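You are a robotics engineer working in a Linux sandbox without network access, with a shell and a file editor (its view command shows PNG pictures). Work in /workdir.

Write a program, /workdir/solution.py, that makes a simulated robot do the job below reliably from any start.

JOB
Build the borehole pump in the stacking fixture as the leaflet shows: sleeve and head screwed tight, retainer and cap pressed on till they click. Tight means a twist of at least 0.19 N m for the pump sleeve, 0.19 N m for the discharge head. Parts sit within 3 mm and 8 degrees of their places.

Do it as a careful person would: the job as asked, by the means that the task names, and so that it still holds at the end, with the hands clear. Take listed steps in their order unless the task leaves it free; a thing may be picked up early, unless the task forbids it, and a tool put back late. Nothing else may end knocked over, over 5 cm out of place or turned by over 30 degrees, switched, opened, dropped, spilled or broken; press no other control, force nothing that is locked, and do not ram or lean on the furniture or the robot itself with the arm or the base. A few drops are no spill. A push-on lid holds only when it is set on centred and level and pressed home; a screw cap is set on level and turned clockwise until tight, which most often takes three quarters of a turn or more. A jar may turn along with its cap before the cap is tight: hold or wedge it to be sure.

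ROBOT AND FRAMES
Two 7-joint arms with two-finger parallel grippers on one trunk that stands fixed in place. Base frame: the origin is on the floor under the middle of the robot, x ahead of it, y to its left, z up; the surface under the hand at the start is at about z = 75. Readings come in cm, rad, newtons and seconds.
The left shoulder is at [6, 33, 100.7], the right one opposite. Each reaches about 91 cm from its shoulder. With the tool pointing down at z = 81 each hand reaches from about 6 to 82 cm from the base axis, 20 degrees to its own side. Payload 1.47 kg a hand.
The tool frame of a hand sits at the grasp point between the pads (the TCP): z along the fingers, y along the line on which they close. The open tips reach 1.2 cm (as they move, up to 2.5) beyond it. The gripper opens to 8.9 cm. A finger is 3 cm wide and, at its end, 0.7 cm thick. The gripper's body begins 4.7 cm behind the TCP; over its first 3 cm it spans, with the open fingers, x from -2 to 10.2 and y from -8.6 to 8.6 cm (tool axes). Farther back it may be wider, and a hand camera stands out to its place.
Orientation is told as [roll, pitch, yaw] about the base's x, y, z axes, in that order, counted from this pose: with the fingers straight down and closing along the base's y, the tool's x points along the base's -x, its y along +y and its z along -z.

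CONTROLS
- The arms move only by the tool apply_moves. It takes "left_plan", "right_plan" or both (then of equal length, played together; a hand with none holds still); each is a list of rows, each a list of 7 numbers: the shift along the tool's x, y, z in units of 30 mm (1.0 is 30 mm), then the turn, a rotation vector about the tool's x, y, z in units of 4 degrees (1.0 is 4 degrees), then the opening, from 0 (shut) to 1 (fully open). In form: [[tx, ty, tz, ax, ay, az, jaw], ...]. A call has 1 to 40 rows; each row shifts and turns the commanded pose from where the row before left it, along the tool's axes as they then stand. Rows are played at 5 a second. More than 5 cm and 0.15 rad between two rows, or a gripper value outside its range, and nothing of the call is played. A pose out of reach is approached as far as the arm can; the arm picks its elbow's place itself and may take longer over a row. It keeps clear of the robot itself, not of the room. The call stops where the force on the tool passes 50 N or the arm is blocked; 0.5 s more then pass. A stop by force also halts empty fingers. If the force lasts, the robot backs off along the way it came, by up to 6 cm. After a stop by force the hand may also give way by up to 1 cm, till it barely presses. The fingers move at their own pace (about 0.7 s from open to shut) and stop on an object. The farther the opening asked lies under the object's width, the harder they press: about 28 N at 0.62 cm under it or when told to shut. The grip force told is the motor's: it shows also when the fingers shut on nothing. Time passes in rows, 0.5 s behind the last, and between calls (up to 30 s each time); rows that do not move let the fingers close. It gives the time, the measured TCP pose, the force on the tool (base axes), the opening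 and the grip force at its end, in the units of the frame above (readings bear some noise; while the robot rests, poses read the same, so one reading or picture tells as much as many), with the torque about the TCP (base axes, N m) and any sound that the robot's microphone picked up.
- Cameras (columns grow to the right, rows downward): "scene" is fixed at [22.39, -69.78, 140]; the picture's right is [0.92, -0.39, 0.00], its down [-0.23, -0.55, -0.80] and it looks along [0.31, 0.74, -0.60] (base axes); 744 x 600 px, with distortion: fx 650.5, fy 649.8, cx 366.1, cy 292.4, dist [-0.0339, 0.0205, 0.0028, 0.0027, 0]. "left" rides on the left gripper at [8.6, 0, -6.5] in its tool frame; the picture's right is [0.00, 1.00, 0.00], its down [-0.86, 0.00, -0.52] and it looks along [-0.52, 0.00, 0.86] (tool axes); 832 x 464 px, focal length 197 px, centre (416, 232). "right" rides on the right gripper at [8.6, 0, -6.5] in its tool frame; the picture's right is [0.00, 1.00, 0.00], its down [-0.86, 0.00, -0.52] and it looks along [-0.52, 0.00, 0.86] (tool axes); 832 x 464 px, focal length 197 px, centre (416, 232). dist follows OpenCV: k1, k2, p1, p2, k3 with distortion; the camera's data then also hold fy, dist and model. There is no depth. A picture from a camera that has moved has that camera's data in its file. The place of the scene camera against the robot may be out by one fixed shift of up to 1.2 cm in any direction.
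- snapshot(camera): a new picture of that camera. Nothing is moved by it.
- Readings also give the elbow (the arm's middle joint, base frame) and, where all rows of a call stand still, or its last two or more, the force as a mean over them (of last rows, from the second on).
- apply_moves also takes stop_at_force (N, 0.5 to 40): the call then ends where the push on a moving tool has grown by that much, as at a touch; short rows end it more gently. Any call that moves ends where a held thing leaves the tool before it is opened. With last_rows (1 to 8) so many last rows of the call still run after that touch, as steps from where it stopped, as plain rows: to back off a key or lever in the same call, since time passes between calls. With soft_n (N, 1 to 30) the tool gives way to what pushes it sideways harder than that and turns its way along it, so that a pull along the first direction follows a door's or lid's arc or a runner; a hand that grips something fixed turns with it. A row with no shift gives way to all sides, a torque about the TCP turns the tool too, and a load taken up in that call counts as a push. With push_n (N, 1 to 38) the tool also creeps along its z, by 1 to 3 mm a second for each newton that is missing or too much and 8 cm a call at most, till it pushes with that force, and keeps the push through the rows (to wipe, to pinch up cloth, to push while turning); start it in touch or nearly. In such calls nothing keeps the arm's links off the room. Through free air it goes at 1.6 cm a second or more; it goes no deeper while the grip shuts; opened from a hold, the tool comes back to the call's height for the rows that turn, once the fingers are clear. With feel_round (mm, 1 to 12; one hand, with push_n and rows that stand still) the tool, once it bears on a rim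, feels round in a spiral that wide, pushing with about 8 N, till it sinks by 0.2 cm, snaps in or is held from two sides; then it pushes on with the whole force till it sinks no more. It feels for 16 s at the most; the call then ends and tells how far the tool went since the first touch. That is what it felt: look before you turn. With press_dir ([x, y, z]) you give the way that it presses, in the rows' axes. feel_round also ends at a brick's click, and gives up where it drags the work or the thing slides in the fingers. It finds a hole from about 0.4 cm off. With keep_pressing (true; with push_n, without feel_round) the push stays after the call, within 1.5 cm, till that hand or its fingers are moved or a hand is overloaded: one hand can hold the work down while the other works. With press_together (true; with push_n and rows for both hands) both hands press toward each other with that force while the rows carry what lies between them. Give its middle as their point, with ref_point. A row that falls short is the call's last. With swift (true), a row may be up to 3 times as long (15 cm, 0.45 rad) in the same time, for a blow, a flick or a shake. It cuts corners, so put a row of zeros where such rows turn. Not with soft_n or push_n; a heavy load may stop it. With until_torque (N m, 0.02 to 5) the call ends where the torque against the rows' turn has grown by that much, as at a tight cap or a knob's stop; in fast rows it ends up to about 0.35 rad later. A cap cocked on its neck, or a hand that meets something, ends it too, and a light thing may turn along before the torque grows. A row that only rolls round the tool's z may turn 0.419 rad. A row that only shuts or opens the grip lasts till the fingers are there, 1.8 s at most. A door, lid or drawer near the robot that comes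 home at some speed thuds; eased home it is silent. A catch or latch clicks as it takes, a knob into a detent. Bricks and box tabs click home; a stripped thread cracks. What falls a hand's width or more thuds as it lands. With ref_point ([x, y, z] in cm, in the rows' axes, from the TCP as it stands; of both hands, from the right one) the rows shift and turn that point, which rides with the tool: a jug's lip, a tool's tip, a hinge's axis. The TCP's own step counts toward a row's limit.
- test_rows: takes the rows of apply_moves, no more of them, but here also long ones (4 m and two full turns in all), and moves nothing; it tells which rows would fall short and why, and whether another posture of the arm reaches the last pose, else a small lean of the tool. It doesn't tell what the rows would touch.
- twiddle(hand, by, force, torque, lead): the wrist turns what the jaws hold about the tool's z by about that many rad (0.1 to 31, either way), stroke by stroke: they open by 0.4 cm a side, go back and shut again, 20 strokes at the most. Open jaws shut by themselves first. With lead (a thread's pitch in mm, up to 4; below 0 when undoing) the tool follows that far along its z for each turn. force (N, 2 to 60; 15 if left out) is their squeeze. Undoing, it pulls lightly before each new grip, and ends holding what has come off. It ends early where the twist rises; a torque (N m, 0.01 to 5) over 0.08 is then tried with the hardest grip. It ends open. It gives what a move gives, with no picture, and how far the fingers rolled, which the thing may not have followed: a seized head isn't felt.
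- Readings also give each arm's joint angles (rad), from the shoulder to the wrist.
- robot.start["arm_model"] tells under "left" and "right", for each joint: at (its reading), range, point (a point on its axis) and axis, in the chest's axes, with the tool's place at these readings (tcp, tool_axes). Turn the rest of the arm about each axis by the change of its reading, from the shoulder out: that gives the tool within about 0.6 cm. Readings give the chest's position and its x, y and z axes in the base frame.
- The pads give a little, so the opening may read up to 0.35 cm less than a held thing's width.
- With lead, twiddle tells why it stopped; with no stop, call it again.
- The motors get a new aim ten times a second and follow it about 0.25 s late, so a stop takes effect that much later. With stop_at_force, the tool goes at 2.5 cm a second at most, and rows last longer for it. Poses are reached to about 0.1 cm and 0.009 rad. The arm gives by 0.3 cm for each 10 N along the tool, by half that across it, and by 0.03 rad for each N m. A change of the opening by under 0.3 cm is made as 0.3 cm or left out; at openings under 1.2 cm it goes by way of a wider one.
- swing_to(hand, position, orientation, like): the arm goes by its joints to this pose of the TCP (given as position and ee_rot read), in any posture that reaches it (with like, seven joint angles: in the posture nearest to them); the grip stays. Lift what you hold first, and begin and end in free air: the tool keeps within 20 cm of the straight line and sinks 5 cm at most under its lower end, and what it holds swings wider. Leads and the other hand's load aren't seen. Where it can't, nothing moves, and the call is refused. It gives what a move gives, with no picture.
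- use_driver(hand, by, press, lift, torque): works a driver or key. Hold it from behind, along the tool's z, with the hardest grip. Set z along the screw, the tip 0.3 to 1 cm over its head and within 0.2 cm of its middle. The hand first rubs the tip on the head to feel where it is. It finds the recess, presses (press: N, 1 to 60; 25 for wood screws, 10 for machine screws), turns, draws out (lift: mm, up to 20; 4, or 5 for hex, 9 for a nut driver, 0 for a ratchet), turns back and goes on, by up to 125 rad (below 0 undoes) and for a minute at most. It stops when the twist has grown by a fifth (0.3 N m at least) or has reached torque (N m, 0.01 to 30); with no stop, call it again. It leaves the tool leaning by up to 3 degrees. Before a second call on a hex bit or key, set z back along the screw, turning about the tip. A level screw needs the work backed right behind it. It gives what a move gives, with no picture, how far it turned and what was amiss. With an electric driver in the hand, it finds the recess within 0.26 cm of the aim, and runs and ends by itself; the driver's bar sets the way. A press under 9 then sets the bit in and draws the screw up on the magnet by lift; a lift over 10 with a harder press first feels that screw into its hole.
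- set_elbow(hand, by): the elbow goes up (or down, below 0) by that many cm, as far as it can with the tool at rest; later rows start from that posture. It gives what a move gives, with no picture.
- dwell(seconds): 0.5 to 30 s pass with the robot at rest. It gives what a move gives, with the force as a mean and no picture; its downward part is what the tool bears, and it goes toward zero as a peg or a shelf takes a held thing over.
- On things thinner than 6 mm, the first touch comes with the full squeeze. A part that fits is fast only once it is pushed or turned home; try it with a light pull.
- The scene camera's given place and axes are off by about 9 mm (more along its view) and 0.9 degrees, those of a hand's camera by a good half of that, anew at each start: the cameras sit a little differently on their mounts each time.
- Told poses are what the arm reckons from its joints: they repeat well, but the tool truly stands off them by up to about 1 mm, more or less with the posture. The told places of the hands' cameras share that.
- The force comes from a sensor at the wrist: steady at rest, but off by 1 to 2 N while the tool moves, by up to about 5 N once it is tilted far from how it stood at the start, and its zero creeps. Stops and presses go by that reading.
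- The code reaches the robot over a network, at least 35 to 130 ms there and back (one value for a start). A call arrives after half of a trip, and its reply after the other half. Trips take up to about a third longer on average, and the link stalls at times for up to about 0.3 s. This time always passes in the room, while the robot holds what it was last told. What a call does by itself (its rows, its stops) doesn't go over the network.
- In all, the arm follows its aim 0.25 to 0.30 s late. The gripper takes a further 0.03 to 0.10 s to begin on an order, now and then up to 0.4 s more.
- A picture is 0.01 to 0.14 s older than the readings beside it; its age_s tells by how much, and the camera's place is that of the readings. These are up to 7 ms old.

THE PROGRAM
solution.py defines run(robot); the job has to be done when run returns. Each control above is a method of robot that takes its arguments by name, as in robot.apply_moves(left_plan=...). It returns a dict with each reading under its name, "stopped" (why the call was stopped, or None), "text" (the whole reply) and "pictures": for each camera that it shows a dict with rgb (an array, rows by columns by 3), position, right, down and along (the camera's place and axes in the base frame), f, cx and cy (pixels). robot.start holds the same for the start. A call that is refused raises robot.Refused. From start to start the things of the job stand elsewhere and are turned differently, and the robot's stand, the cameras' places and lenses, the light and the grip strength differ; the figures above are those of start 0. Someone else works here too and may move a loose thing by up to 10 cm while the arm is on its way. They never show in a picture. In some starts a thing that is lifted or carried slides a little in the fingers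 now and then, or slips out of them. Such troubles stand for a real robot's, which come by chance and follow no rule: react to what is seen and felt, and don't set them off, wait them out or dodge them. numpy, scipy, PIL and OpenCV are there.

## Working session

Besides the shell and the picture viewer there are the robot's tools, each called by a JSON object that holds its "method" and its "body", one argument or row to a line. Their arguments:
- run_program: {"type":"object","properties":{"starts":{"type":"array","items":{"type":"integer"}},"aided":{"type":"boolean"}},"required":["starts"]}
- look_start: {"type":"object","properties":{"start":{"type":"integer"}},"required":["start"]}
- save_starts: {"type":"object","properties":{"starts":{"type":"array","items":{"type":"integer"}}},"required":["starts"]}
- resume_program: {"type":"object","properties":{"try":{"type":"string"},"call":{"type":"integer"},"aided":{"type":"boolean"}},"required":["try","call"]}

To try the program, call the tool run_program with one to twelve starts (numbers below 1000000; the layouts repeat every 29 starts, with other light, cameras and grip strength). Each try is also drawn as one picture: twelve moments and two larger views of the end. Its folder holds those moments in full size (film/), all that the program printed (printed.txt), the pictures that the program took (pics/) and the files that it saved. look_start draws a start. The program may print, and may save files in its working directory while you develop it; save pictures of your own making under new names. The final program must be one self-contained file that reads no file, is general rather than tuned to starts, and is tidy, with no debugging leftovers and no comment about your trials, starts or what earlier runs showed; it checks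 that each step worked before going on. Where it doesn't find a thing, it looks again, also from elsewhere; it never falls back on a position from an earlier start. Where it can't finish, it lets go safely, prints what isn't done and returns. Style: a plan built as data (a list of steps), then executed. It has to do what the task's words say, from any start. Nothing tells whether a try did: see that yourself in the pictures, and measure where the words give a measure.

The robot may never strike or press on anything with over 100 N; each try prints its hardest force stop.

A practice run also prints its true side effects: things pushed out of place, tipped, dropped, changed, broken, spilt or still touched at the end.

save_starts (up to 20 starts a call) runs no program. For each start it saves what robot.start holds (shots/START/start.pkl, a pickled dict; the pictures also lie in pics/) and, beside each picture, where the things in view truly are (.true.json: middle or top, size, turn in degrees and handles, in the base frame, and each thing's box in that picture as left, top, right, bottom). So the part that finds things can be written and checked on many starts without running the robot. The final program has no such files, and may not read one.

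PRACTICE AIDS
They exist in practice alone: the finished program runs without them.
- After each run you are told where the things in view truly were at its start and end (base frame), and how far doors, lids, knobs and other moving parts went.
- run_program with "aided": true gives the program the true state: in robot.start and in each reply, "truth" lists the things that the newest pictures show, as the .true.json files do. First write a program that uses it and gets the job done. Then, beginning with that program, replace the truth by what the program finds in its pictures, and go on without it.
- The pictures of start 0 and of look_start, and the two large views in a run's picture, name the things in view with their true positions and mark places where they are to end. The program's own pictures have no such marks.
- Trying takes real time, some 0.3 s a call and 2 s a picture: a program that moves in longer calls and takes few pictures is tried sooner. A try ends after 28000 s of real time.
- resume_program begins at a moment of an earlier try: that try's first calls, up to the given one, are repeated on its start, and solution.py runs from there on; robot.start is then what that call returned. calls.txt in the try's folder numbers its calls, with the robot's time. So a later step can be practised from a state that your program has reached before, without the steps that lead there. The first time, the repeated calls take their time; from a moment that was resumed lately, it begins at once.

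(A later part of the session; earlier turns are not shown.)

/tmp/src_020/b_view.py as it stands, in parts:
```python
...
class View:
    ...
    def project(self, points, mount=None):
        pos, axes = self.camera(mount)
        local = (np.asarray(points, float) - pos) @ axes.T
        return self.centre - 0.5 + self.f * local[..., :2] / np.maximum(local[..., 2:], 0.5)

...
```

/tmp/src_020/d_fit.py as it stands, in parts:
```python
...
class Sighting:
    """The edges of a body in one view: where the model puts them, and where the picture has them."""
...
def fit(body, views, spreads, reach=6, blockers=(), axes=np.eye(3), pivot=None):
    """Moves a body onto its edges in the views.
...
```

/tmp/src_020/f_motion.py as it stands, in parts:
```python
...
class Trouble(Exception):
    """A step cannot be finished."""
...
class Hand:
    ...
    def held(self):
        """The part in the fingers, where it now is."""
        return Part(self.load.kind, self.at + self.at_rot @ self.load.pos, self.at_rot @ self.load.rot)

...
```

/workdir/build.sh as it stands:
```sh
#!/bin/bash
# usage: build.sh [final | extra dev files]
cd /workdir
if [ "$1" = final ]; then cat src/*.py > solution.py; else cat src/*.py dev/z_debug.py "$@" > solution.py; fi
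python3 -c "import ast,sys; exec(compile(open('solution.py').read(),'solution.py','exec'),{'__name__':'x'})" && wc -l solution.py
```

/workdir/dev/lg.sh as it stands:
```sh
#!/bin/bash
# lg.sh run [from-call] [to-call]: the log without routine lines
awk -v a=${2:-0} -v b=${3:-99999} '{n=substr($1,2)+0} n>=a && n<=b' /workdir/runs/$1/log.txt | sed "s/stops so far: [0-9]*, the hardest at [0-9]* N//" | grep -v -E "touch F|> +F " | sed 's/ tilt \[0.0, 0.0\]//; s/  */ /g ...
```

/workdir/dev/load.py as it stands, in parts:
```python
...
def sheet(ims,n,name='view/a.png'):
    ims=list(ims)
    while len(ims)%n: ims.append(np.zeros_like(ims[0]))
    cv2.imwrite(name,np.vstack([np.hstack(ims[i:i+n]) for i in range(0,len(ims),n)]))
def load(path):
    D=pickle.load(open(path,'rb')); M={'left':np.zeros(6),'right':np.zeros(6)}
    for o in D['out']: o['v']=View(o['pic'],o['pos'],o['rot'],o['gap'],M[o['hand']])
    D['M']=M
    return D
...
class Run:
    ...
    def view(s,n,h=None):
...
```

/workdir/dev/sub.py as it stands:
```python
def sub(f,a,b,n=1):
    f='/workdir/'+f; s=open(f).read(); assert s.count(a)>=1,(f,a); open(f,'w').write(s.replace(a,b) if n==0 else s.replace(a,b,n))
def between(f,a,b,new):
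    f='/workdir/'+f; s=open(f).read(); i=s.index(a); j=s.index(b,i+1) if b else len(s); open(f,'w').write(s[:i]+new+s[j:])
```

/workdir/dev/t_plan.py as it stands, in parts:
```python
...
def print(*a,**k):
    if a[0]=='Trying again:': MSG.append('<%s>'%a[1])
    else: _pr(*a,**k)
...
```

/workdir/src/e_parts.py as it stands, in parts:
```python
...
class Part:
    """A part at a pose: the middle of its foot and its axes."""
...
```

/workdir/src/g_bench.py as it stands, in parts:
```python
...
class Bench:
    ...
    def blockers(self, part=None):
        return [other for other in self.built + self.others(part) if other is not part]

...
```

{"method": "run_program", "body": {
  "starts": [1,2,5,9,12,16,22,27],
  "aided": true
}}

```text
start 1: the program ran to its end; ended at 230 s after 116 calls; force stops 0; side effects: none; picture: runs/021_start1/film.png
truly, at the start (base frame, cm): intake housing middle [42.6, 30.3, 77.8], turned 177.0 degrees; pump shaft middle [55.9, 34.3, 82.5], turned -83.0 degrees; stage impeller middle [34.1, 30.2, 76.2], turned -68.0 degrees; stage diffuser middle [39.8, 21.4, 76.2], turned -22.0 degrees; stage impeller middle [34.6, 52.3, 76.2], turned -45.0 degrees; stage diffuser middle [52.9, 3.7, 76.2], turned 91.0 degrees; stage impeller middle [36.3, 14.1, 76.2], turned 22.0 degrees; stage diffuser middle [62.0, 0.0, 76.2], turned 60.0 degrees; stage impeller middle [56.3, 59.6, 76.2], turned -35.0 degrees; stage diffuser middle [54.6, -9.6, 76.2], turned 172.0 degrees; top bearing middle [40.6, 40.7, 75.8], turned 166.0 degrees; valve poppet middle [44.6, -10.4, 76.8], turned 50.0 degrees; pump sleeve middle [60.9, 22.8, 77.7], turned -43.0 degrees; discharge head middle [66.5, -17.1, 77.5], turned -48.0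 degrees; valve retainer middle [35.2, -9.0, 75.9], turned 124.0 degrees; outlet cap middle [38.2, -25.0, 75.6], turned -163.0 degrees
truly, at the end (base frame, cm): intake housing middle [53.0, 15.0, 78.8], turned 150.0 degrees; pump shaft middle [52.9, 15.0, 85.9], turned -147.0 degrees; stage impeller middle [34.1, 30.2, 76.2], turned -68.0 degrees; stage diffuser middle [39.8, 21.4, 76.2], turned -22.0 degrees; stage impeller middle [34.6, 52.3, 76.2], turned -45.0 degrees; stage diffuser middle [52.9, 3.7, 76.2], turned 91.0 degrees; stage impeller middle [36.3, 14.1, 76.2], turned 22.0 degrees; stage diffuser middle [62.0, 0.0, 76.2], turned 60.0 degrees; stage impeller middle [56.3, 59.6, 76.2], turned -35.0 degrees; stage diffuser middle [54.6, -9.6, 76.2], turned 172.0 degrees; top bearing middle [40.6, 40.7, 75.8], turned 166.0 degrees; valve poppet middle [44.6, -10.4, 76.8], turned 50.0 degrees; pump sleeve middle [60.9, 22.8, 77.7], turned -43.0 degrees; discharge head middle [66.5, -17.1, 77.5], turned -48.0 degrees; valve retainer middle [35.2, -9.0, 75.9], turned 124.0 degrees; outlet cap middle [38.2, -25.0, 75.6], turned -163.0 degrees
Trying again: the shaft slipped out of the fingers
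The pump is built.

start 2: the program ran to its end; ended at 225 s after 113 calls; force stops 0; side effects: none; picture: runs/021_start2/film.png
truly, at the start (base frame, cm): intake housing middle [59.1, 33.3, 77.8], turned -41.0 degrees; pump shaft middle [52.9, 20.9, 82.5], turned -72.0 degrees; stage impeller middle [24.5, 23.3, 76.2], turned 99.0 degrees; stage diffuser middle [38.2, -7.5, 76.2], turned -111.0 degrees; stage impeller middle [19.3, 36.0, 76.2], turned -51.0 degrees; stage diffuser middle [29.4, -6.9, 76.2], turned 99.0 degrees; stage impeller middle [37.9, 33.6, 76.2], turned 37.0 degrees; stage diffuser middle [33.7, -17.5, 76.2], turned -128.0 degrees; stage impeller middle [45.5, 36.9, 76.2], turned 165.0 degrees; stage diffuser middle [20.7, -2.0, 76.2], turned 92.0 degrees; top bearing middle [25.1, 12.5, 75.8], turned 75.0 degrees; valve poppet middle [59.3, -33.6, 76.8], turned -79.0 degrees; pump sleeve middle [38.5, 17.5, 77.7], turned 6.0 degrees; discharge head middle [28.6, 3.6, 77.5], turned -124.0 degrees; valve retainer middle [44.2, -18.3, 75.9], turned 53.0 degrees; outlet cap middle [46.3, -10.0, 75.6], turned -123.0 degrees
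truly, at the end (base frame, cm): intake housing middle [43.0, 5.1, 78.8], turned -90.0 degrees; pump shaft middle [43.0, 5.1, 85.9], turned 149.0 degrees; stage impeller middle [24.5, 23.3, 76.2], turned 99.0 degrees; stage diffuser middle [38.2, -7.5, 76.2], turned -111.0 degrees; stage impeller middle [19.3, 36.0, 76.2], turned -51.0 degrees; stage diffuser middle [29.4, -6.9, 76.2], turned 99.0 degrees; stage impeller middle [37.9, 33.6, 76.2], turned 37.0 degrees; stage diffuser middle [33.7, -17.5, 76.2], turned -128.0 degrees; stage impeller middle [45.5, 36.9, 76.2], turned 165.0 degrees; stage diffuser middle [20.7, -2.0, 76.2], turned 92.0 degrees; top bearing middle [25.1, 12.5, 75.8], turned 75.0 degrees; valve poppet middle [59.3, -33.6, 76.8], turned -79.0 degrees; pump sleeve middle [38.5, 17.5, 77.7], turned 6.0 degrees; discharge head middle [28.6, 3.6, 77.5], turned -124.0 degrees; valve retainer middle [44.2, -18.3, 75.9], turned 53.0 degrees; outlet cap middle [46.3, -10.0, 75.6], turned -123.0 degrees
Trying again: the shaft slipped out of the fingers
The pump is built.

start 5: the program ran to its end; ended at 255 s after 133 calls; force stops 0; side effects: none; picture: runs/021_start5/film.png
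truly, at the start (base frame, cm): intake housing middle [42.5, 27.5, 77.8], turned -157.0 degrees; pump shaft middle [70.5, 25.2, 82.5], turned -73.0 degrees; stage impeller middle [71.6, 41.3, 76.2], turned 58.0 degrees; stage diffuser middle [71.0, -15.5, 76.2], turned -75.0 degrees; stage impeller middle [56.2, 42.8, 76.2], turned 143.0 degrees; stage diffuser middle [52.9, -28.4, 76.2], turned 168.0 degrees; stage impeller middle [54.4, 27.7, 76.2], turned -57.0 degrees; stage diffuser middle [57.4, -13.4, 76.2], turned 54.0 degrees; stage impeller middle [58.0, 36.0, 76.2], turned -177.0 degrees; stage diffuser middle [51.1, -0.6, 76.2], turned 137.0 degrees; top bearing middle [62.0, 21.1, 75.8], turned 66.0 degrees; valve poppet middle [44.1, -10.0, 76.8], turned 124.0 degrees; pump sleeve middle [48.0, 11.9, 77.7], turned 51.0 degrees; discharge head middle [66.9, -40.2, 77.5], turned 112.0 degrees; valve retainer middle [81.1, -30.2, 75.9], turned -152.0 degrees; outlet cap middle [69.1, -25.6, 75.6], turned 164.0 degrees
truly, at the end (base frame, cm): intake housing middle [63.0, 5.0, 78.8], turned -151.0 degrees; pump shaft middle [63.0, 5.1, 85.9], turned -158.0 degrees; stage impeller middle [71.6, 41.3, 76.2], turned 58.0 degrees; stage diffuser middle [71.0, -15.5, 76.2], turned -75.0 degrees; stage impeller middle [56.2, 42.8, 76.2], turned 143.0 degrees; stage diffuser middle [52.9, -28.4, 76.2], turned 168.0 degrees; stage impeller middle [54.4, 28.1, 76.2], turned -55.0 degrees; stage diffuser middle [57.4, -13.4, 76.2], turned 54.0 degrees; stage impeller middle [58.0, 36.0, 76.2], turned -177.0 degrees; stage diffuser middle [51.1, -0.6, 76.2], turned 137.0 degrees; top bearing middle [62.0, 21.1, 75.8], turned 66.0 degrees; valve poppet middle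 [44.1, -10.0, 76.8], turned 124.0 degrees; pump sleeve middle [48.0, 11.9, 77.7], turned 51.0 degrees; discharge head middle [66.9, -40.2, 77.5], turned 112.0 degrees; valve retainer middle [81.1, -30.2, 75.9], turned -152.0 degrees; outlet cap middle [69.1, -25.6, 75.6], turned 164.0 degrees
Trying again: the shaft slipped out of the fingers
The pump is built.

start 9: the program ran to its end; ended at 290 s after 120 calls; force stops 0; side effects: none; picture: runs/021_start9/film.png
truly, at the start (base frame, cm): intake housing middle [29.4, 2.2, 77.8], turned -107.0 degrees; pump shaft middle [55.4, 13.4, 82.5], turned -86.0 degrees; stage impeller middle [64.6, 20.7, 76.2], turned 9.0 degrees; stage diffuser middle [40.6, 10.9, 76.2], turned 40.0 degrees; stage impeller middle [36.9, 22.0, 76.2], turned 148.0 degrees; stage diffuser middle [55.9, -36.4, 76.2], turned -135.0 degrees; stage impeller middle [27.3, 27.5, 76.2], turned 11.0 degrees; stage diffuser middle [30.0, -15.5, 76.2], turned 164.0 degrees; stage impeller middle [41.4, 37.8, 76.2], turned -157.0 degrees; stage diffuser middle [57.9, -3.4, 76.2], turned 91.0 degrees; top bearing middle [31.7, 13.1, 75.8], turned 169.0 degrees; valve poppet middle [53.9, -18.7, 76.8], turned 49.0 degrees; pump sleeve middle [39.5, -2.5, 77.7], turned 97.0 degrees; discharge head middle [45.0, -14.7, 77.5], turned 76.0 degrees; valve retainer middle [31.9, -26.0, 75.9], turned 23.0 degrees; outlet cap middle [43.6, -33.0, 75.6], turned 0.0 degrees
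truly, at the end (base frame, cm): intake housing middle [48.0, 0.0, 78.8], turned -91.0 degrees; pump shaft middle [48.0, 0.1, 85.9], turned -131.0 degrees; stage impeller middle [64.6, 20.7, 76.2], turned 9.0 degrees; stage diffuser middle [40.6, 10.9, 76.2], turned 40.0 degrees; stage impeller middle [36.9, 22.0, 76.2], turned 148.0 degrees; stage diffuser middle [55.9, -36.4, 76.2], turned -135.0 degrees; stage impeller middle [27.3, 27.5, 76.2], turned 11.0 degrees; stage diffuser middle [30.0, -15.5, 76.2], turned 164.0 degrees; stage impeller middle [41.4, 37.8, 76.2], turned -157.0 degrees; stage diffuser middle [57.9, -3.4, 76.2], turned 91.0 degrees; top bearing middle [31.7, 13.1, 75.8], turned 169.0 degrees; valve poppet middle [53.9, -18.7, 76.8], turned 49.0 degrees; pump sleeve middle [39.5, -2.5, 77.7], turned 97.0 degrees; discharge head middle [45.0, -14.7, 77.5], turned 76.0 degrees; valve retainer middle [31.9, -26.0, 75.9], turned 23.0 degrees; outlet cap middle [43.6, -33.0, 75.6], turned 0.0 degrees
Trying again: the shaft slipped out of the fingers
Trying again: the shaft is not where it was seen
The pump is built.

start 12: the program ran to its end; ended at 187 s after 88 calls; force stops 0; side effects: none; picture: runs/021_start12/film.png
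truly, at the start (base frame, cm): intake housing middle [64.1, 28.8, 77.8], turned 59.0 degrees; pump shaft middle [68.1, 12.1, 82.5], turned -91.0 degrees; stage impeller middle [53.4, 27.0, 76.2], turned 61.0 degrees; stage diffuser middle [50.0, -47.7, 76.2], turned -84.0 degrees; stage impeller middle [49.9, 2.8, 76.2], turned -131.0 degrees; stage diffuser middle [40.9, -5.6, 76.2], turned 150.0 degrees; stage impeller middle [40.4, 17.6, 76.2], turned 66.0 degrees; stage diffuser middle [49.5, -26.7, 76.2], turned 93.0 degrees; stage impeller middle [52.3, 39.7, 76.2], turned 159.0 degrees; stage diffuser middle [62.1, -11.8, 76.2], turned -26.0 degrees; top bearing middle [52.1, 12.9, 75.8], turned 90.0 degrees; valve poppet middle [52.1, -35.9, 76.8], turned 108.0 degrees; pump sleeve middle [49.0, -15.9, 77.7], turned 171.0 degrees; discharge head middle [75.8, -36.1, 77.5], turned -29.0 degrees; valve retainer middle [64.1, -39.9, 75.9], turned 128.0 degrees; outlet cap middle [60.2, -26.3, 75.6], turned -78.0 degrees
truly, at the end (base frame, cm): intake housing middle [58.0, 0.0, 78.8], turned 29.0 degrees; pump shaft middle [58.0, 0.1, 85.9], turned -91.0 degrees; stage impeller middle [53.4, 27.0, 76.2], turned 61.0 degrees; stage diffuser middle [50.0, -47.7, 76.2], turned -84.0 degrees; stage impeller middle [49.9, 2.8, 76.2], turned -131.0 degrees; stage diffuser middle [40.9, -5.6, 76.2], turned 150.0 degrees; stage impeller middle [40.4, 17.6, 76.2], turned 66.0 degrees; stage diffuser middle [49.5, -26.7, 76.2], turned 93.0 degrees; stage impeller middle [52.3, 39.7, 76.2], turned 159.0 degrees; stage diffuser middle [62.1, -11.8, 76.2], turned -26.0 degrees; top bearing middle [52.1, 12.9, 75.8], turned 90.0 degrees; valve poppet middle [52.1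, -35.9, 76.8], turned 108.0 degrees; pump sleeve middle [49.0, -15.9, 77.7], turned 171.0 degrees; discharge head middle [75.8, -36.1, 77.5], turned -29.0 degrees; valve retainer middle [64.1, -39.9, 75.9], turned 128.0 degrees; outlet cap middle [60.2, -26.3, 75.6], turned -78.0 degrees
Trying again: the shaft slipped out of the fingers
The pump is built.

start 16: the program ran to its end; ended at 197 s after 82 calls; force stops 0; side effects: none; picture: runs/021_start16/film.png
truly, at the start (base frame, cm): intake housing middle [27.2, 27.2, 77.8], turned -88.0 degrees; pump shaft middle [48.2, 16.4, 82.5], turned -128.0 degrees; stage impeller middle [53.7, 30.5, 76.2], turned -168.0 degrees; stage diffuser middle [52.5, -33.8, 76.2], turned 8.0 degrees; stage impeller middle [39.6, 16.4, 76.2], turned 78.0 degrees; stage diffuser middle [50.1, -16.9, 76.2], turned 6.0 degrees; stage impeller middle [30.2, -5.1, 76.2], turned 163.0 degrees; stage diffuser middle [45.6, -25.4, 76.2], turned 55.0 degrees; stage impeller middle [37.9, 44.6, 76.2], turned -178.0 degrees; stage diffuser middle [33.6, -23.8, 76.2], turned -141.0 degrees; top bearing middle [35.4, 27.7, 75.8], turned -135.0 degrees; valve poppet middle [40.2, -46.8, 76.8], turned 177.0 degrees; pump sleeve middle [30.4, 5.4, 77.7], turned -29.0 degrees; discharge head middle [33.2, -41.9, 77.5], turned -151.0 degrees; valve retainer middle [37.6, -11.9, 75.9], turned -155.0 degrees; outlet cap middle [29.3, -12.2, 75.6], turned 145.0 degrees
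truly, at the end (base frame, cm): intake housing middle [43.0, 0.0, 78.8], turned -30.0 degrees; pump shaft middle [43.0, 0.0, 85.9], turned 145.0 degrees; stage impeller middle [53.7, 30.5, 76.2], turned -168.0 degrees; stage diffuser middle [52.5, -33.8, 76.2], turned 8.0 degrees; stage impeller middle [39.6, 16.4, 76.2], turned 78.0 degrees; stage diffuser middle [50.1, -16.9, 76.2], turned 6.0 degrees; stage impeller middle [30.2, -5.1, 76.2], turned 163.0 degrees; stage diffuser middle [45.6, -25.4, 76.2], turned 55.0 degrees; stage impeller middle [37.9, 44.6, 76.2], turned -178.0 degrees; stage diffuser middle [33.6, -23.8, 76.2], turned -141.0 degrees; top bearing middle [35.4, 27.7, 75.8], turned -135.0 degrees; valve poppet middle [40.2, -46.8, 76.8], turned 177.0 degrees; pump sleeve middle [30.4, 5.4, 77.7], turned -29.0 degrees; discharge head middle [33.2, -41.9, 77.5], turned -151.0 degrees; valve retainer middle [37.6, -11.9, 75.9], turned -155.0 degrees; outlet cap middle [29.3, -12.2, 75.6], turned 145.0 degrees
Trying again: the shaft slipped out of the fingers
The pump is built.

start 22: the program ran to its end; ended at 235 s after 93 calls; force stops 0; side effects: none; picture: runs/021_start22/film.png
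truly, at the start (base frame, cm): intake housing middle [61.7, 33.2, 77.8], turned 63.0 degrees; pump shaft middle [42.7, 21.7, 82.5], turned -108.0 degrees; stage impeller middle [27.3, 31.1, 76.2], turned -70.0 degrees; stage diffuser middle [51.3, -11.2, 76.2], turned 89.0 degrees; stage impeller middle [33.3, 9.3, 76.2], turned 142.0 degrees; stage diffuser middle [37.0, -3.5, 76.2], turned -169.0 degrees; stage impeller middle [35.1, 32.9, 76.2], turned 75.0 degrees; stage diffuser middle [42.2, -13.9, 76.2], turned -99.0 degrees; stage impeller middle [25.1, -0.6, 76.2], turned -31.0 degrees; stage diffuser middle [56.0, -27.6, 76.2], turned -15.0 degrees; top bearing middle [47.7, 12.2, 75.8], turned 71.0 degrees; valve poppet middle [65.4, -30.5, 76.8], turned -5.0 degrees; pump sleeve middle [61.7, -39.1, 77.7], turned -152.0 degrees; discharge head middle [38.9, -31.0, 77.5], turned -1.0 degrees; valve retainer middle [39.9, -38.1, 75.9], turned 78.0 degrees; outlet cap middle [28.8, -22.1, 75.6], turned 18.0 degrees
truly, at the end (base frame, cm): intake housing middle [48.0, 0.0, 78.8], turned 29.0 degrees; pump shaft middle [48.1, 0.0, 85.9], turned -28.0 degrees; stage impeller middle [27.3, 31.1, 76.2], turned -70.0 degrees; stage diffuser middle [51.3, -11.2, 76.2], turned 89.0 degrees; stage impeller middle [33.3, 9.3, 76.2], turned 142.0 degrees; stage diffuser middle [37.0, -3.5, 76.2], turned -169.0 degrees; stage impeller middle [35.1, 32.9, 76.2], turned 75.0 degrees; stage diffuser middle [42.2, -13.9, 76.2], turned -99.0 degrees; stage impeller middle [25.1, -0.6, 76.2], turned -31.0 degrees; stage diffuser middle [56.0, -27.6, 76.2], turned -15.0 degrees; top bearing middle [47.7, 12.2, 75.8], turned 71.0 degrees; valve poppet middle [65.4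, -30.5, 76.8], turned -5.0 degrees; pump sleeve middle [61.7, -39.1, 77.7], turned -152.0 degrees; discharge head middle [38.9, -31.0, 77.5], turned -1.0 degrees; valve retainer middle [39.9, -38.1, 75.9], turned 78.0 degrees; outlet cap middle [28.8, -22.1, 75.6], turned 18.0 degrees
Trying again: the shaft slipped out of the fingers
The pump is built.

start 27: the program ran to its end; ended at 246 s after 127 calls; force stops 0; side effects: none; picture: runs/021_start27/film.png
truly, at the start (base frame, cm): intake housing middle [72.5, 38.0, 77.8], turned 87.0 degrees; pump shaft middle [70.6, 27.5, 82.5], turned -87.0 degrees; stage impeller middle [61.6, 21.1, 76.2], turned 40.0 degrees; stage diffuser middle [52.1, -7.9, 76.2], turned -179.0 degrees; stage impeller middle [59.9, 31.8, 76.2], turned 138.0 degrees; stage diffuser middle [46.7, 9.5, 76.2], turned -106.0 degrees; stage impeller middle [48.0, 18.5, 76.2], turned -98.0 degrees; stage diffuser middle [50.7, 30.0, 76.2], turned 70.0 degrees; stage impeller middle [54.5, 8.9, 76.2], turned -114.0 degrees; stage diffuser middle [45.1, -0.1, 76.2], turned -138.0 degrees; top bearing middle [71.2, 51.8, 75.8], turned 127.0 degrees; valve poppet middle [54.0, -0.3, 76.8], turned -32.0 degrees; pump sleeve middle [68.4, -11.2, 77.7], turned 121.0 degrees; discharge head middle [64.7, -30.2, 77.5], turned 180.0 degrees; valve retainer middle [73.7, -23.6, 75.9], turned 2.0 degrees; outlet cap middle [47.2, -14.9, 75.6], turned -154.0 degrees
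truly, at the end (base frame, cm): intake housing middle [63.0, 10.0, 78.8], turned 91.0 degrees; pump shaft middle [53.8, 44.4, 75.7], turned -70.0 degrees; stage impeller middle [61.6, 21.1, 76.2], turned 40.0 degrees; stage diffuser middle [52.1, -7.9, 76.2], turned -179.0 degrees; stage impeller middle [59.9, 31.8, 76.2], turned 138.0 degrees; stage diffuser middle [46.7, 9.5, 76.2], turned -106.0 degrees; stage impeller middle [48.0, 18.5, 76.2], turned -98.0 degrees; stage diffuser middle [50.7, 30.0, 76.2], turned 70.0 degrees; stage impeller middle [54.5, 8.9, 76.2], turned -114.0 degrees; stage diffuser middle [45.1, -0.1, 76.2], turned -138.0 degrees; top bearing middle [71.2, 51.8, 75.8], turned 127.0 degrees; valve poppet middle [54.0, -0.3, 76.8], turned -32.0 degrees; pump sleeve middle [68.4, -11.2, 77.7], turned 121.0 degrees; discharge head middle [64.7, -30.2, 77.5], turned 180.0 degrees; valve retainer middle [73.7, -23.6, 75.9], turned 2.0 degrees; outlet cap middle [47.2, -14.9, 75.6], turned -154.0 degrees
Trying again: the shaft slipped out of the fingers
Trying again: the shaft slipped out of the fingers
Stopped: the housing is no longer in its place. Not fitted: shaft.
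```

```bash
cd /workdir; for s in 1 2 5 9 12 16 22; do echo "== $s"; W=150 dev/lg.sh 021_start$s | sed -n '/DROP/,$p' | grep -E "examine|choose|PRINT|SET|lowered|recover" | cut -c1-130 | head -12; done; W=190 dev/lg.sh 021_start27 | sed -n '/DROP/,$p' | grep -v suspects
```

```text
== 1
[85 154s] PRINT Trying again: the shaft slipped out of the fingers
[87 156s] recover -> False
[93 175s] examine n2 shaft [58.2, 15.0, 76.0] tilt 92 yaw 91 sup 0.42
[97 188s] examine n2 shaft [59.3, 36.6, 74.8] tilt 108 yaw 35 sup 0.73
[97 188s] choose left shaft [59.3, 36.6, 74.8] tilt 108 yaw 35 spin 180 lean -1.30 lower 0.0
[111 217s] lowered to 4.32 off axis [0.04, -0.06] F [-0.4, 1.2, 0.5] gap 1.15
[114 220s] PRINT The pump is built.
== 2
[86 155s] PRINT Trying again: the shaft slipped out of the fingers
[88 158s] recover -> False
[94 176s] examine n2 shaft [53.0, 23.4, 75.7] tilt 103 yaw 92 sup 0.63
[94 176s] choose left shaft [53.0, 23.4, 75.7] tilt 103 yaw 92 spin 180 lean -1.30 lower 0.0
[108 213s] lowered to 2.93 off axis [0.12, -0.21] F [1.1, -2.7, -0.9] gap 1.16
[112 217s] PRINT The pump is built.
== 5
[57 125s] PRINT Trying again: the shaft slipped out of the fingers
[59 128s] recover -> False
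[65 142s] examine n2 shaft [60.6, 25.4, 75.0] tilt 95 yaw -180 sup 0.79
[65 142s] choose right shaft [60.6, 25.4, 75.0] tilt 95 yaw -180 spin 180 lean -1.05 lower 0.0
[80 183s] lowered to 6.48 off axis [0.09, -0.05] F [-0.8, -0.5, 0.6] gap 1.15
[85 188s] lowered to 6.50 off axis [0.05, -0.07] F [-0.7, -0.4, 0.7] gap 1.15
[89 194s] lowered to 6.49 off axis [0.01, -0.02] F [-0.8, -0.5, 0.4] gap 1.15
[94 200s] lowered to 6.49 off axis [0.09, -0.1] F [-0.6, -0.4, 0.9] gap 1.15
[99 206s] lowered to 6.50 off axis [0.08, -0.27] F [-1.0, -0.5, 0.7] gap 1.15
[103 211s] lowered to 6.50 off axis [-0.05, 0.06] F [-0.6, -0.5, 0.4] gap 1.15
[108 217s] lowered to 6.48 off axis [-0.1, -0.14] F [-0.6, -0.2, 0.5] gap 1.15
[114 224s] lowered to 6.00 off axis [-0.12, -0.15] F [-1.0, -0.6, 0.8] gap 1.15
== 9
[63 130s] PRINT Trying again: the shaft slipped out of the fingers
[65 133s] recover -> False
[71 148s] examine n2 shaft [52.2, 15.9, 75.0] tilt 103 yaw -18 sup 0.61
[71 148s] choose left shaft [52.2, 15.9, 75.0] tilt 103 yaw -18 spin 180 lean -1.30 lower 5.4
[73 156s] PRINT Trying again: the shaft is not where it was seen
[100 239s] examine n2 shaft [51.7, 15.9, 75.1] tilt 106 yaw 150 sup 0.80
[100 239s] choose right shaft [51.7, 15.9, 75.1] tilt 106 yaw 150 spin 180 lean -1.57 lower 0.0
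[115 276s] lowered to 3.90 off axis [0.02, -0.05] F [0.6, 0.4, -0.2] gap 1.11
[118 280s] PRINT The pump is built.
== 12
[62 133s] PRINT Trying again: the shaft slipped out of the fingers
[64 136s] recover -> False
[70 151s] examine n2 shaft [68.1, 12.2, 75.6] tilt 0 yaw 167 sup 0.87
[70 151s] choose left shaft [68.1, 12.2, 75.6] tilt 0 yaw 167 spin 0 lean 0.00 lower 0.0
[84 179s] lowered to 3.97 off axis [0.03, 0.16] F [-0.7, -1.5, 0.1] gap 0.99
[87 182s] PRINT The pump is built.
== 16
[53 123s] PRINT Trying again: the shaft slipped out of the fingers
[55 126s] recover -> False
[61 145s] examine n2 shaft [52.5, 19.2, 75.0] tilt 103 yaw 24 sup 0.54
[65 158s] examine n2 shaft [51.8, 18.6, 75.3] tilt 104 yaw 26 sup 0.59
[65 158s] choose left shaft [51.8, 18.6, 75.3] tilt 104 yaw 26 spin 180 lean -1.57 lower 0.0
[77 186s] lowered to 4.08 off axis [-0.06, -0.04] F [-0.3, 0.6, 0.1] gap 1.12
[80 190s] PRINT The pump is built.
== 22
[57 128s] PRINT Trying again: the shaft slipped out of the fingers
[59 131s] recover -> False
[65 151s] examine n2 shaft [40.6, 18.5, 75.0] tilt 80 yaw -100 sup 0.30
[69 164s] examine n2 shaft [52.1, 3.0, 76.0] tilt 0 yaw 0 sup 0.15
[75 191s] examine n2 shaft [40.2, 17.0, 75.0] tilt 105 yaw -111 sup 0.81
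[75 191s] choose left shaft [40.2, 17.0, 75.0] tilt 105 yaw -111 spin 180 lean -1.30 lower 0.0
[89 222s] lowered to 4.12 off axis [0.09, 0.09] F [0.3, 0.1, 0.1] gap 1.15
[92 226s] PRINT The pump is built.
[93 176s] DROP shaft at [71.7, 25.8, 82.5]
[93 176s] PRINT Trying again: the shaft slipped out of the fingers
[95 178s] forget shaft [71.7, 25.8, 82.5] tilt 0 yaw 167 dropped True
[95 178s] recover -> False
[101 193s] examine n2 shaft [65.4, 27.8, 75.0] tilt 105 yaw 176 sup 0.75
[101 193s] choose left shaft [65.4, 27.8, 75.0] tilt 105 yaw 176 spin 0 lean 1.57 lower 1.8
[103 200s] fit shaft r7 sup 0.47 at [72.07, 27.24, 78.91] d [-0.02, -0.08, 0.0] tilt [-55.3, 3.7]
[103 200s] fit shaft r7 sup 0.33 at [71.96, 26.72, 78.91] d [-0.05, 0.06, 0.0] tilt [-54.6, 9.4]
[103 200s] fit shaft r7 sup 0.35 at [72.03, 27.83, 78.91] d [-0.08, -0.16, 0.0] tilt [-55.4, 0.2]
[106 205s] fit shaft r4 sup 0.69 at [72.11, 27.34, 78.91] d [0.03, 0.1, 0.0] tilt [-55.2, 4.2]
[106 205s] fit shaft r4 sup 0.29 at [72.02, 26.44, 78.91] d [0.02, -0.14, 0.0] tilt [-54.7, 8.5]
[106 205s] fit shaft r4 sup 0.33 at [72.11, 27.92, 78.91] d [0.02, 0.01, 0.0] tilt [-55.4, -1.0]
[107 207s] closed gap 1.11 joints [0.4, 0.5, -0.3, 2.0, 0.3, 0.4, -0.2]
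[108 208s] <apply_moves> stopped in row 4 (left hand): the held thing left the tool F [-0.3, -0.7, -0.2] T [0.1, -0.05, 0.03]
[108 208s] PRINT Trying again: the shaft slipped out of the fingers
[111 212s] fit shaft r6 sup 0.88 at [71.94, 26.67, 78.91] d [-0.17, -0.67, 0.0] tilt [-55.1, 5.1]
[111 212s] recover -> False
[111 212s] choose left shaft [65.3, 27.3, 75.0] tilt 105 yaw 175 spin 0 lean 1.57 lower 0.0
[113 215s] fit shaft r7 sup 0.91 at [71.86, 26.68, 78.91] d [-0.08, 0.01, 0.0] tilt [-55.2, 5.0]
[113 215s] fit shaft r7 sup 0.32 at [71.86, 26.01, 78.91] d [0.02, 0.0, 0.0] tilt [-54.4, 10.6]
[113 215s] fit shaft r7 sup 0.35 at [71.96, 27.27, 78.91] d [-0.01, -0.07, 0.0] tilt [-55.4, -0.5]
[116 220s] fit shaft r4 sup 0.79 at [71.82, 26.69, 78.91] d [-0.04, 0.0, 0.0] tilt [-55.2, 5.0]
[116 220s] fit shaft r4 sup 0.30 at [71.74, 26.14, 78.91] d [-0.03, 0.11, 0.0] tilt [-54.4, 10.3]
[116 220s] fit shaft r4 sup 0.29 at [71.96, 27.25, 78.91] d [0.08, -0.1, 0.0] tilt [-55.4, -0.3]
[117 222s] closed gap 1.00 joints [0.3, 0.5, -0.2, 2.1, 0.3, 0.3, -0.2]
[120 230s] fit shaft r3 sup 0.67 at [63.92, 13.14, 83.23] d [0.07, -0.09, -0.01] tilt [-0.1, 0.7]
[120 230s] fit shaft r3 sup 0.49 at [63.93, 13.19, 82.71] d [0.08, -0.03, -0.08] tilt [0.1, 0.6]
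[120 230s] fit shaft r14 sup 0.65 at [63.92, 13.13, 83.23] d [0.07, -0.09, -0.01] tilt [-0.1, 0.7]
[120 230s] fit housing r4 sup 0.00 at [63.04, 9.93, 76.0] d [0.0, 0.0, 0.0]
[120 230s] PRINT Stopped: the housing is no longer in its place. Not fitted: shaft.
[122 237s] fit shaft r3 sup 0.83 at [60.53, 45.64, 80.27] d [0.04, -0.15, -0.13] tilt [-55.2, -15.1]
[122 237s] fit shaft r3 sup 0.75 at [60.49, 45.61, 80.1] d [0.01, -0.17, 0.15] tilt [-55.3, -15.0]
[122 237s] fit shaft r14 sup 0.83 at [60.53, 45.64, 80.26] d [0.04, -0.15, -0.14] tilt [-55.2, -15.1]
[124 241s] bench touch at 0.36 False
[126 244s] SET DOWN shaft [53.9, 44.0, 75.0] tilt 92 yaw -165
[127 246s] cpu 38 s, peak 329 MB
```

```bash
cd /workdir && cat > /tmp/a.py <<'E'
exec(open('dev/load.py').read())
r=Run('021_start27'); v=r.view(120)
h=Part('housing',np.array([63.04,9.93,76.])); g=Sighting(v,h,[Part('shaft',np.array([63.92,13.14,83.23]))]); print(g.share,len(g.local), v.project(h.middle))
sheet([v.rgb[:,:,::-1].astype(np.uint8)],1)
E
python3 /tmp/a.py;  W=150 dev/lg.sh 021_start5 65 | grep -v "fit shaft r[47] " | head -40; W=150 dev/lg.sh 021_start2 94 | grep -v "fit shaft r[47] " | head -30
```

```text
0.0 0 [ 441.456 -785.779]
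[65 142s] examine n2 shaft [60.6, 25.4, 75.0] tilt 95 yaw -180 sup 0.79
[65 142s] choose right shaft [60.6, 25.4, 75.0] tilt 95 yaw -180 spin 180 lean -1.05 lower 0.0
[72 164s] closed gap 1.15 joints [0.7, 1.2, 0.6, 0.9, -1.3, 1.0, -1.6]
[75 175s] fit shaft r3 sup 0.59 at [60.98, 2.06, 83.18] d [-0.1, -0.08, -0.03] tilt [-0.1, -0.1]
[75 175s] fit shaft r3 sup 0.62 at [60.88, 1.85, 82.67] d [-0.2, -0.28, -0.09] tilt [0.5, 1.1]
[75 175s] fit shaft r14 sup 0.71 at [60.83, 1.76, 83.67] d [-0.25, -0.38, 0.46] tilt [0.0, 0.1]
[75 175s] fit housing r4 sup 0.63 at [63.02, 5.0, 75.99] d [0.01, -0.11, -0.01]
[75 175s] mouth-axis [0.01, -0.11, 6.6] joints [-0.7, 0.8, 1.3, 2.2, 0.2, -0.2, -1.2]
[80 183s] lowered to 6.48 off axis [0.09, -0.05] F [-0.8, -0.5, 0.6] gap 1.15
[81 183s] fit shaft r3 sup 0.66 at [62.96, 4.88, 81.49] d [-0.15, -0.19, 0.02] tilt [0.1, 0.3]
[81 183s] fit shaft r3 sup 0.50 at [63.11, 5.08, 81.11] d [0.01, 0.02, 0.09] tilt [-0.3, -0.0]
[81 183s] fit shaft r14 sup 0.72 at [62.94, 4.82, 81.75] d [-0.17, -0.25, 0.28] tilt [-0.0, 0.1]
[81 183s] height 6.49
[85 188s] lowered to 6.50 off axis [0.05, -0.07] F [-0.7, -0.4, 0.7] gap 1.15
[89 194s] lowered to 6.49 off axis [0.01, -0.02] F [-0.8, -0.5, 0.4] gap 1.15
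[94 200s] lowered to 6.49 off axis [0.09, -0.1] F [-0.6, -0.4, 0.9] gap 1.15
[99 206s] lowered to 6.50 off axis [0.08, -0.27] F [-1.0, -0.5, 0.7] gap 1.15
[103 211s] lowered to 6.50 off axis [-0.05, 0.06] F [-0.6, -0.5, 0.4] gap 1.15
[108 217s] lowered to 6.48 off axis [-0.1, -0.14] F [-0.6, -0.2, 0.5] gap 1.15
[109 217s] fit shaft r3 sup 0.42 at [62.88, 4.96, 81.49] d [-0.03, -0.02, 0.01] tilt [-0.0, -0.4]
[109 217s] fit shaft r3 sup 0.71 at [62.77, 4.73, 81.01] d [-0.15, -0.24, -0.02] tilt [0.5, 0.6]
[109 217s] fit shaft r14 sup 0.77 at [63.26, 5.53, 81.95] d [0.34, 0.55, 0.47] tilt [-1.1, -2.6]
[109 217s] height 6.01
[114 224s] lowered to 6.00 off axis [-0.12, -0.15] F [-1.0, -0.6, 0.8] gap 1.15
[119 230s] lowered to 5.99 off axis [-0.12, -0.22] F [-0.6, -0.4, 0.7] gap 1.15
[124 235s] lowered to 6.00 off axis [-0.21, -0.13] F [-0.6, -0.5, 0.3] gap 1.15
[128 244s] lowered to 3.39 off axis [-0.18, -0.27] F [-0.6, -0.8, 0.7] gap 1.11
[131 247s] fit shaft r5 sup 0.67 at [62.96, 4.88, 79.01] d [-0.05, -0.23, 0.01] tilt [-0.1, 0.6]
[131 247s] BUILT shaft
[131 247s] PRINT The pump is built.
[133 255s] cpu 40 s, peak 335 MB
[94 176s] examine n2 shaft [53.0, 23.4, 75.7] tilt 103 yaw 92 sup 0.63
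[94 176s] choose left shaft [53.0, 23.4, 75.7] tilt 103 yaw 92 spin 180 lean -1.30 lower 0.0
[100 190s] closed gap 1.16 joints [-0.2, 0.3, 0.2, 2.2, 0.7, 0.7, 1.0]
[103 201s] fit shaft r3 sup 0.48 at [41.95, 6.63, 83.07] d [-0.01, 0.02, -0.07] tilt [0.0, 0.2]
[103 201s] fit shaft r3 sup 0.58 at [41.99, 6.56, 82.77] d [0.04, -0.05, 0.08] tilt [-0.3, 0.1]
[103 201s] fit shaft r14 sup 0.67 at [41.72, 6.83, 83.34] d [-0.24, 0.22, 0.2] tilt [-0.4, 0.8]
[103 201s] fit housing r4 sup 0.79 at [42.95, 5.1, 76.0] d [-0.04, 0.03, -0.0]
[103 201s] mouth-axis [-0.04, 0.03, 6.6] joints [1.9, -1.2, -1.7, 3.0, -0.2, -0.6, -1.2]
[108 213s] lowered to 2.93 off axis [0.12, -0.21] F [1.1, -2.7, -0.9] gap 1.16
[109 213s] fit shaft r3 sup 0.53 at [43.06, 4.93, 77.92] d [-0.05, 0.06, -0.02] tilt [-0.4, 0.6]
[109 213s] fit shaft r3 sup 0.48 at [43.02, 4.72, 77.62] d [-0.09, -0.15, 0.14] tilt [-0.5, 1.0]
[109 213s] fit shaft r14 sup 0.60 at [43.01, 4.84, 78.11] d [-0.09, -0.02, 0.18] tilt [-1.5, 2.1]
[109 213s] height 2.92
[112 217s] fit shaft r5 sup 0.77 at [42.89, 5.29, 79.03] d [-0.1, 0.21, 0.03] tilt [0.2, -0.4]
[112 217s] BUILT shaft
[112 217s] PRINT The pump is built.
[113 225s] cpu 36 s, peak 334 MB
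```

View /workdir/view/a.png

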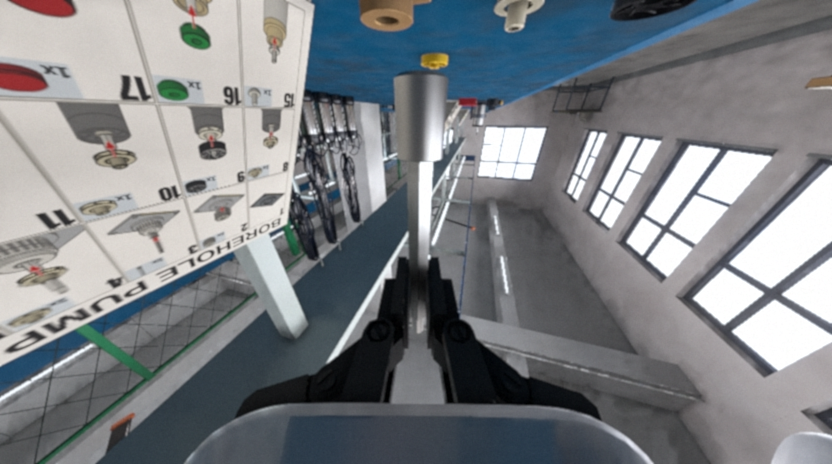

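```bash
cd /workdir && for k in fixture housing bearing sleeve head retainer; do echo $k $(cat runs/01[89]_*/log.txt runs/020_*/log.txt | grep -B1 mouth-axis | grep "fit $k r4" | sed 's/.*sup \([0-9.]*\).*/\1/' | sort -n | head -6); done
cat > /tmp/e.py <<'E'
exec(open('dev/sub.py').read())
between('src/k_builder.py','            target = Part(built.kind','            axis = fitted.pos if','''            target, blockers = Part(built.kind, np.r_[axis[:2], built.pos[2]], built.rot), self.bench.blockers(built)
            fitted, support = fit(target, [view], (0.1, 0.1, 0.05, 0, 0, 0), 4, blockers + [hand.held()])
            if support < 0.22 and Sighting(view, target, blockers + [hand.held()]).share > 0.3:
                raise Trouble("the %s is no longer in its place" % step.onto)
''')
E
python3 /tmp/e.py; ./build.sh
```

```text
fixture 0.72 0.75 0.78 0.78 0.78 0.79
housing 0.60 0.61 0.64 0.68 0.70 0.73
bearing 0.82 0.83 0.83 0.83 0.83 0.84
sleeve 0.73 0.73 0.79 0.79 0.81 0.81
head 0.13 0.69 0.73 0.73 0.74 0.76
retainer 0.78 0.79 0.79 0.82 0.82 0.83
2159 solution.py
```

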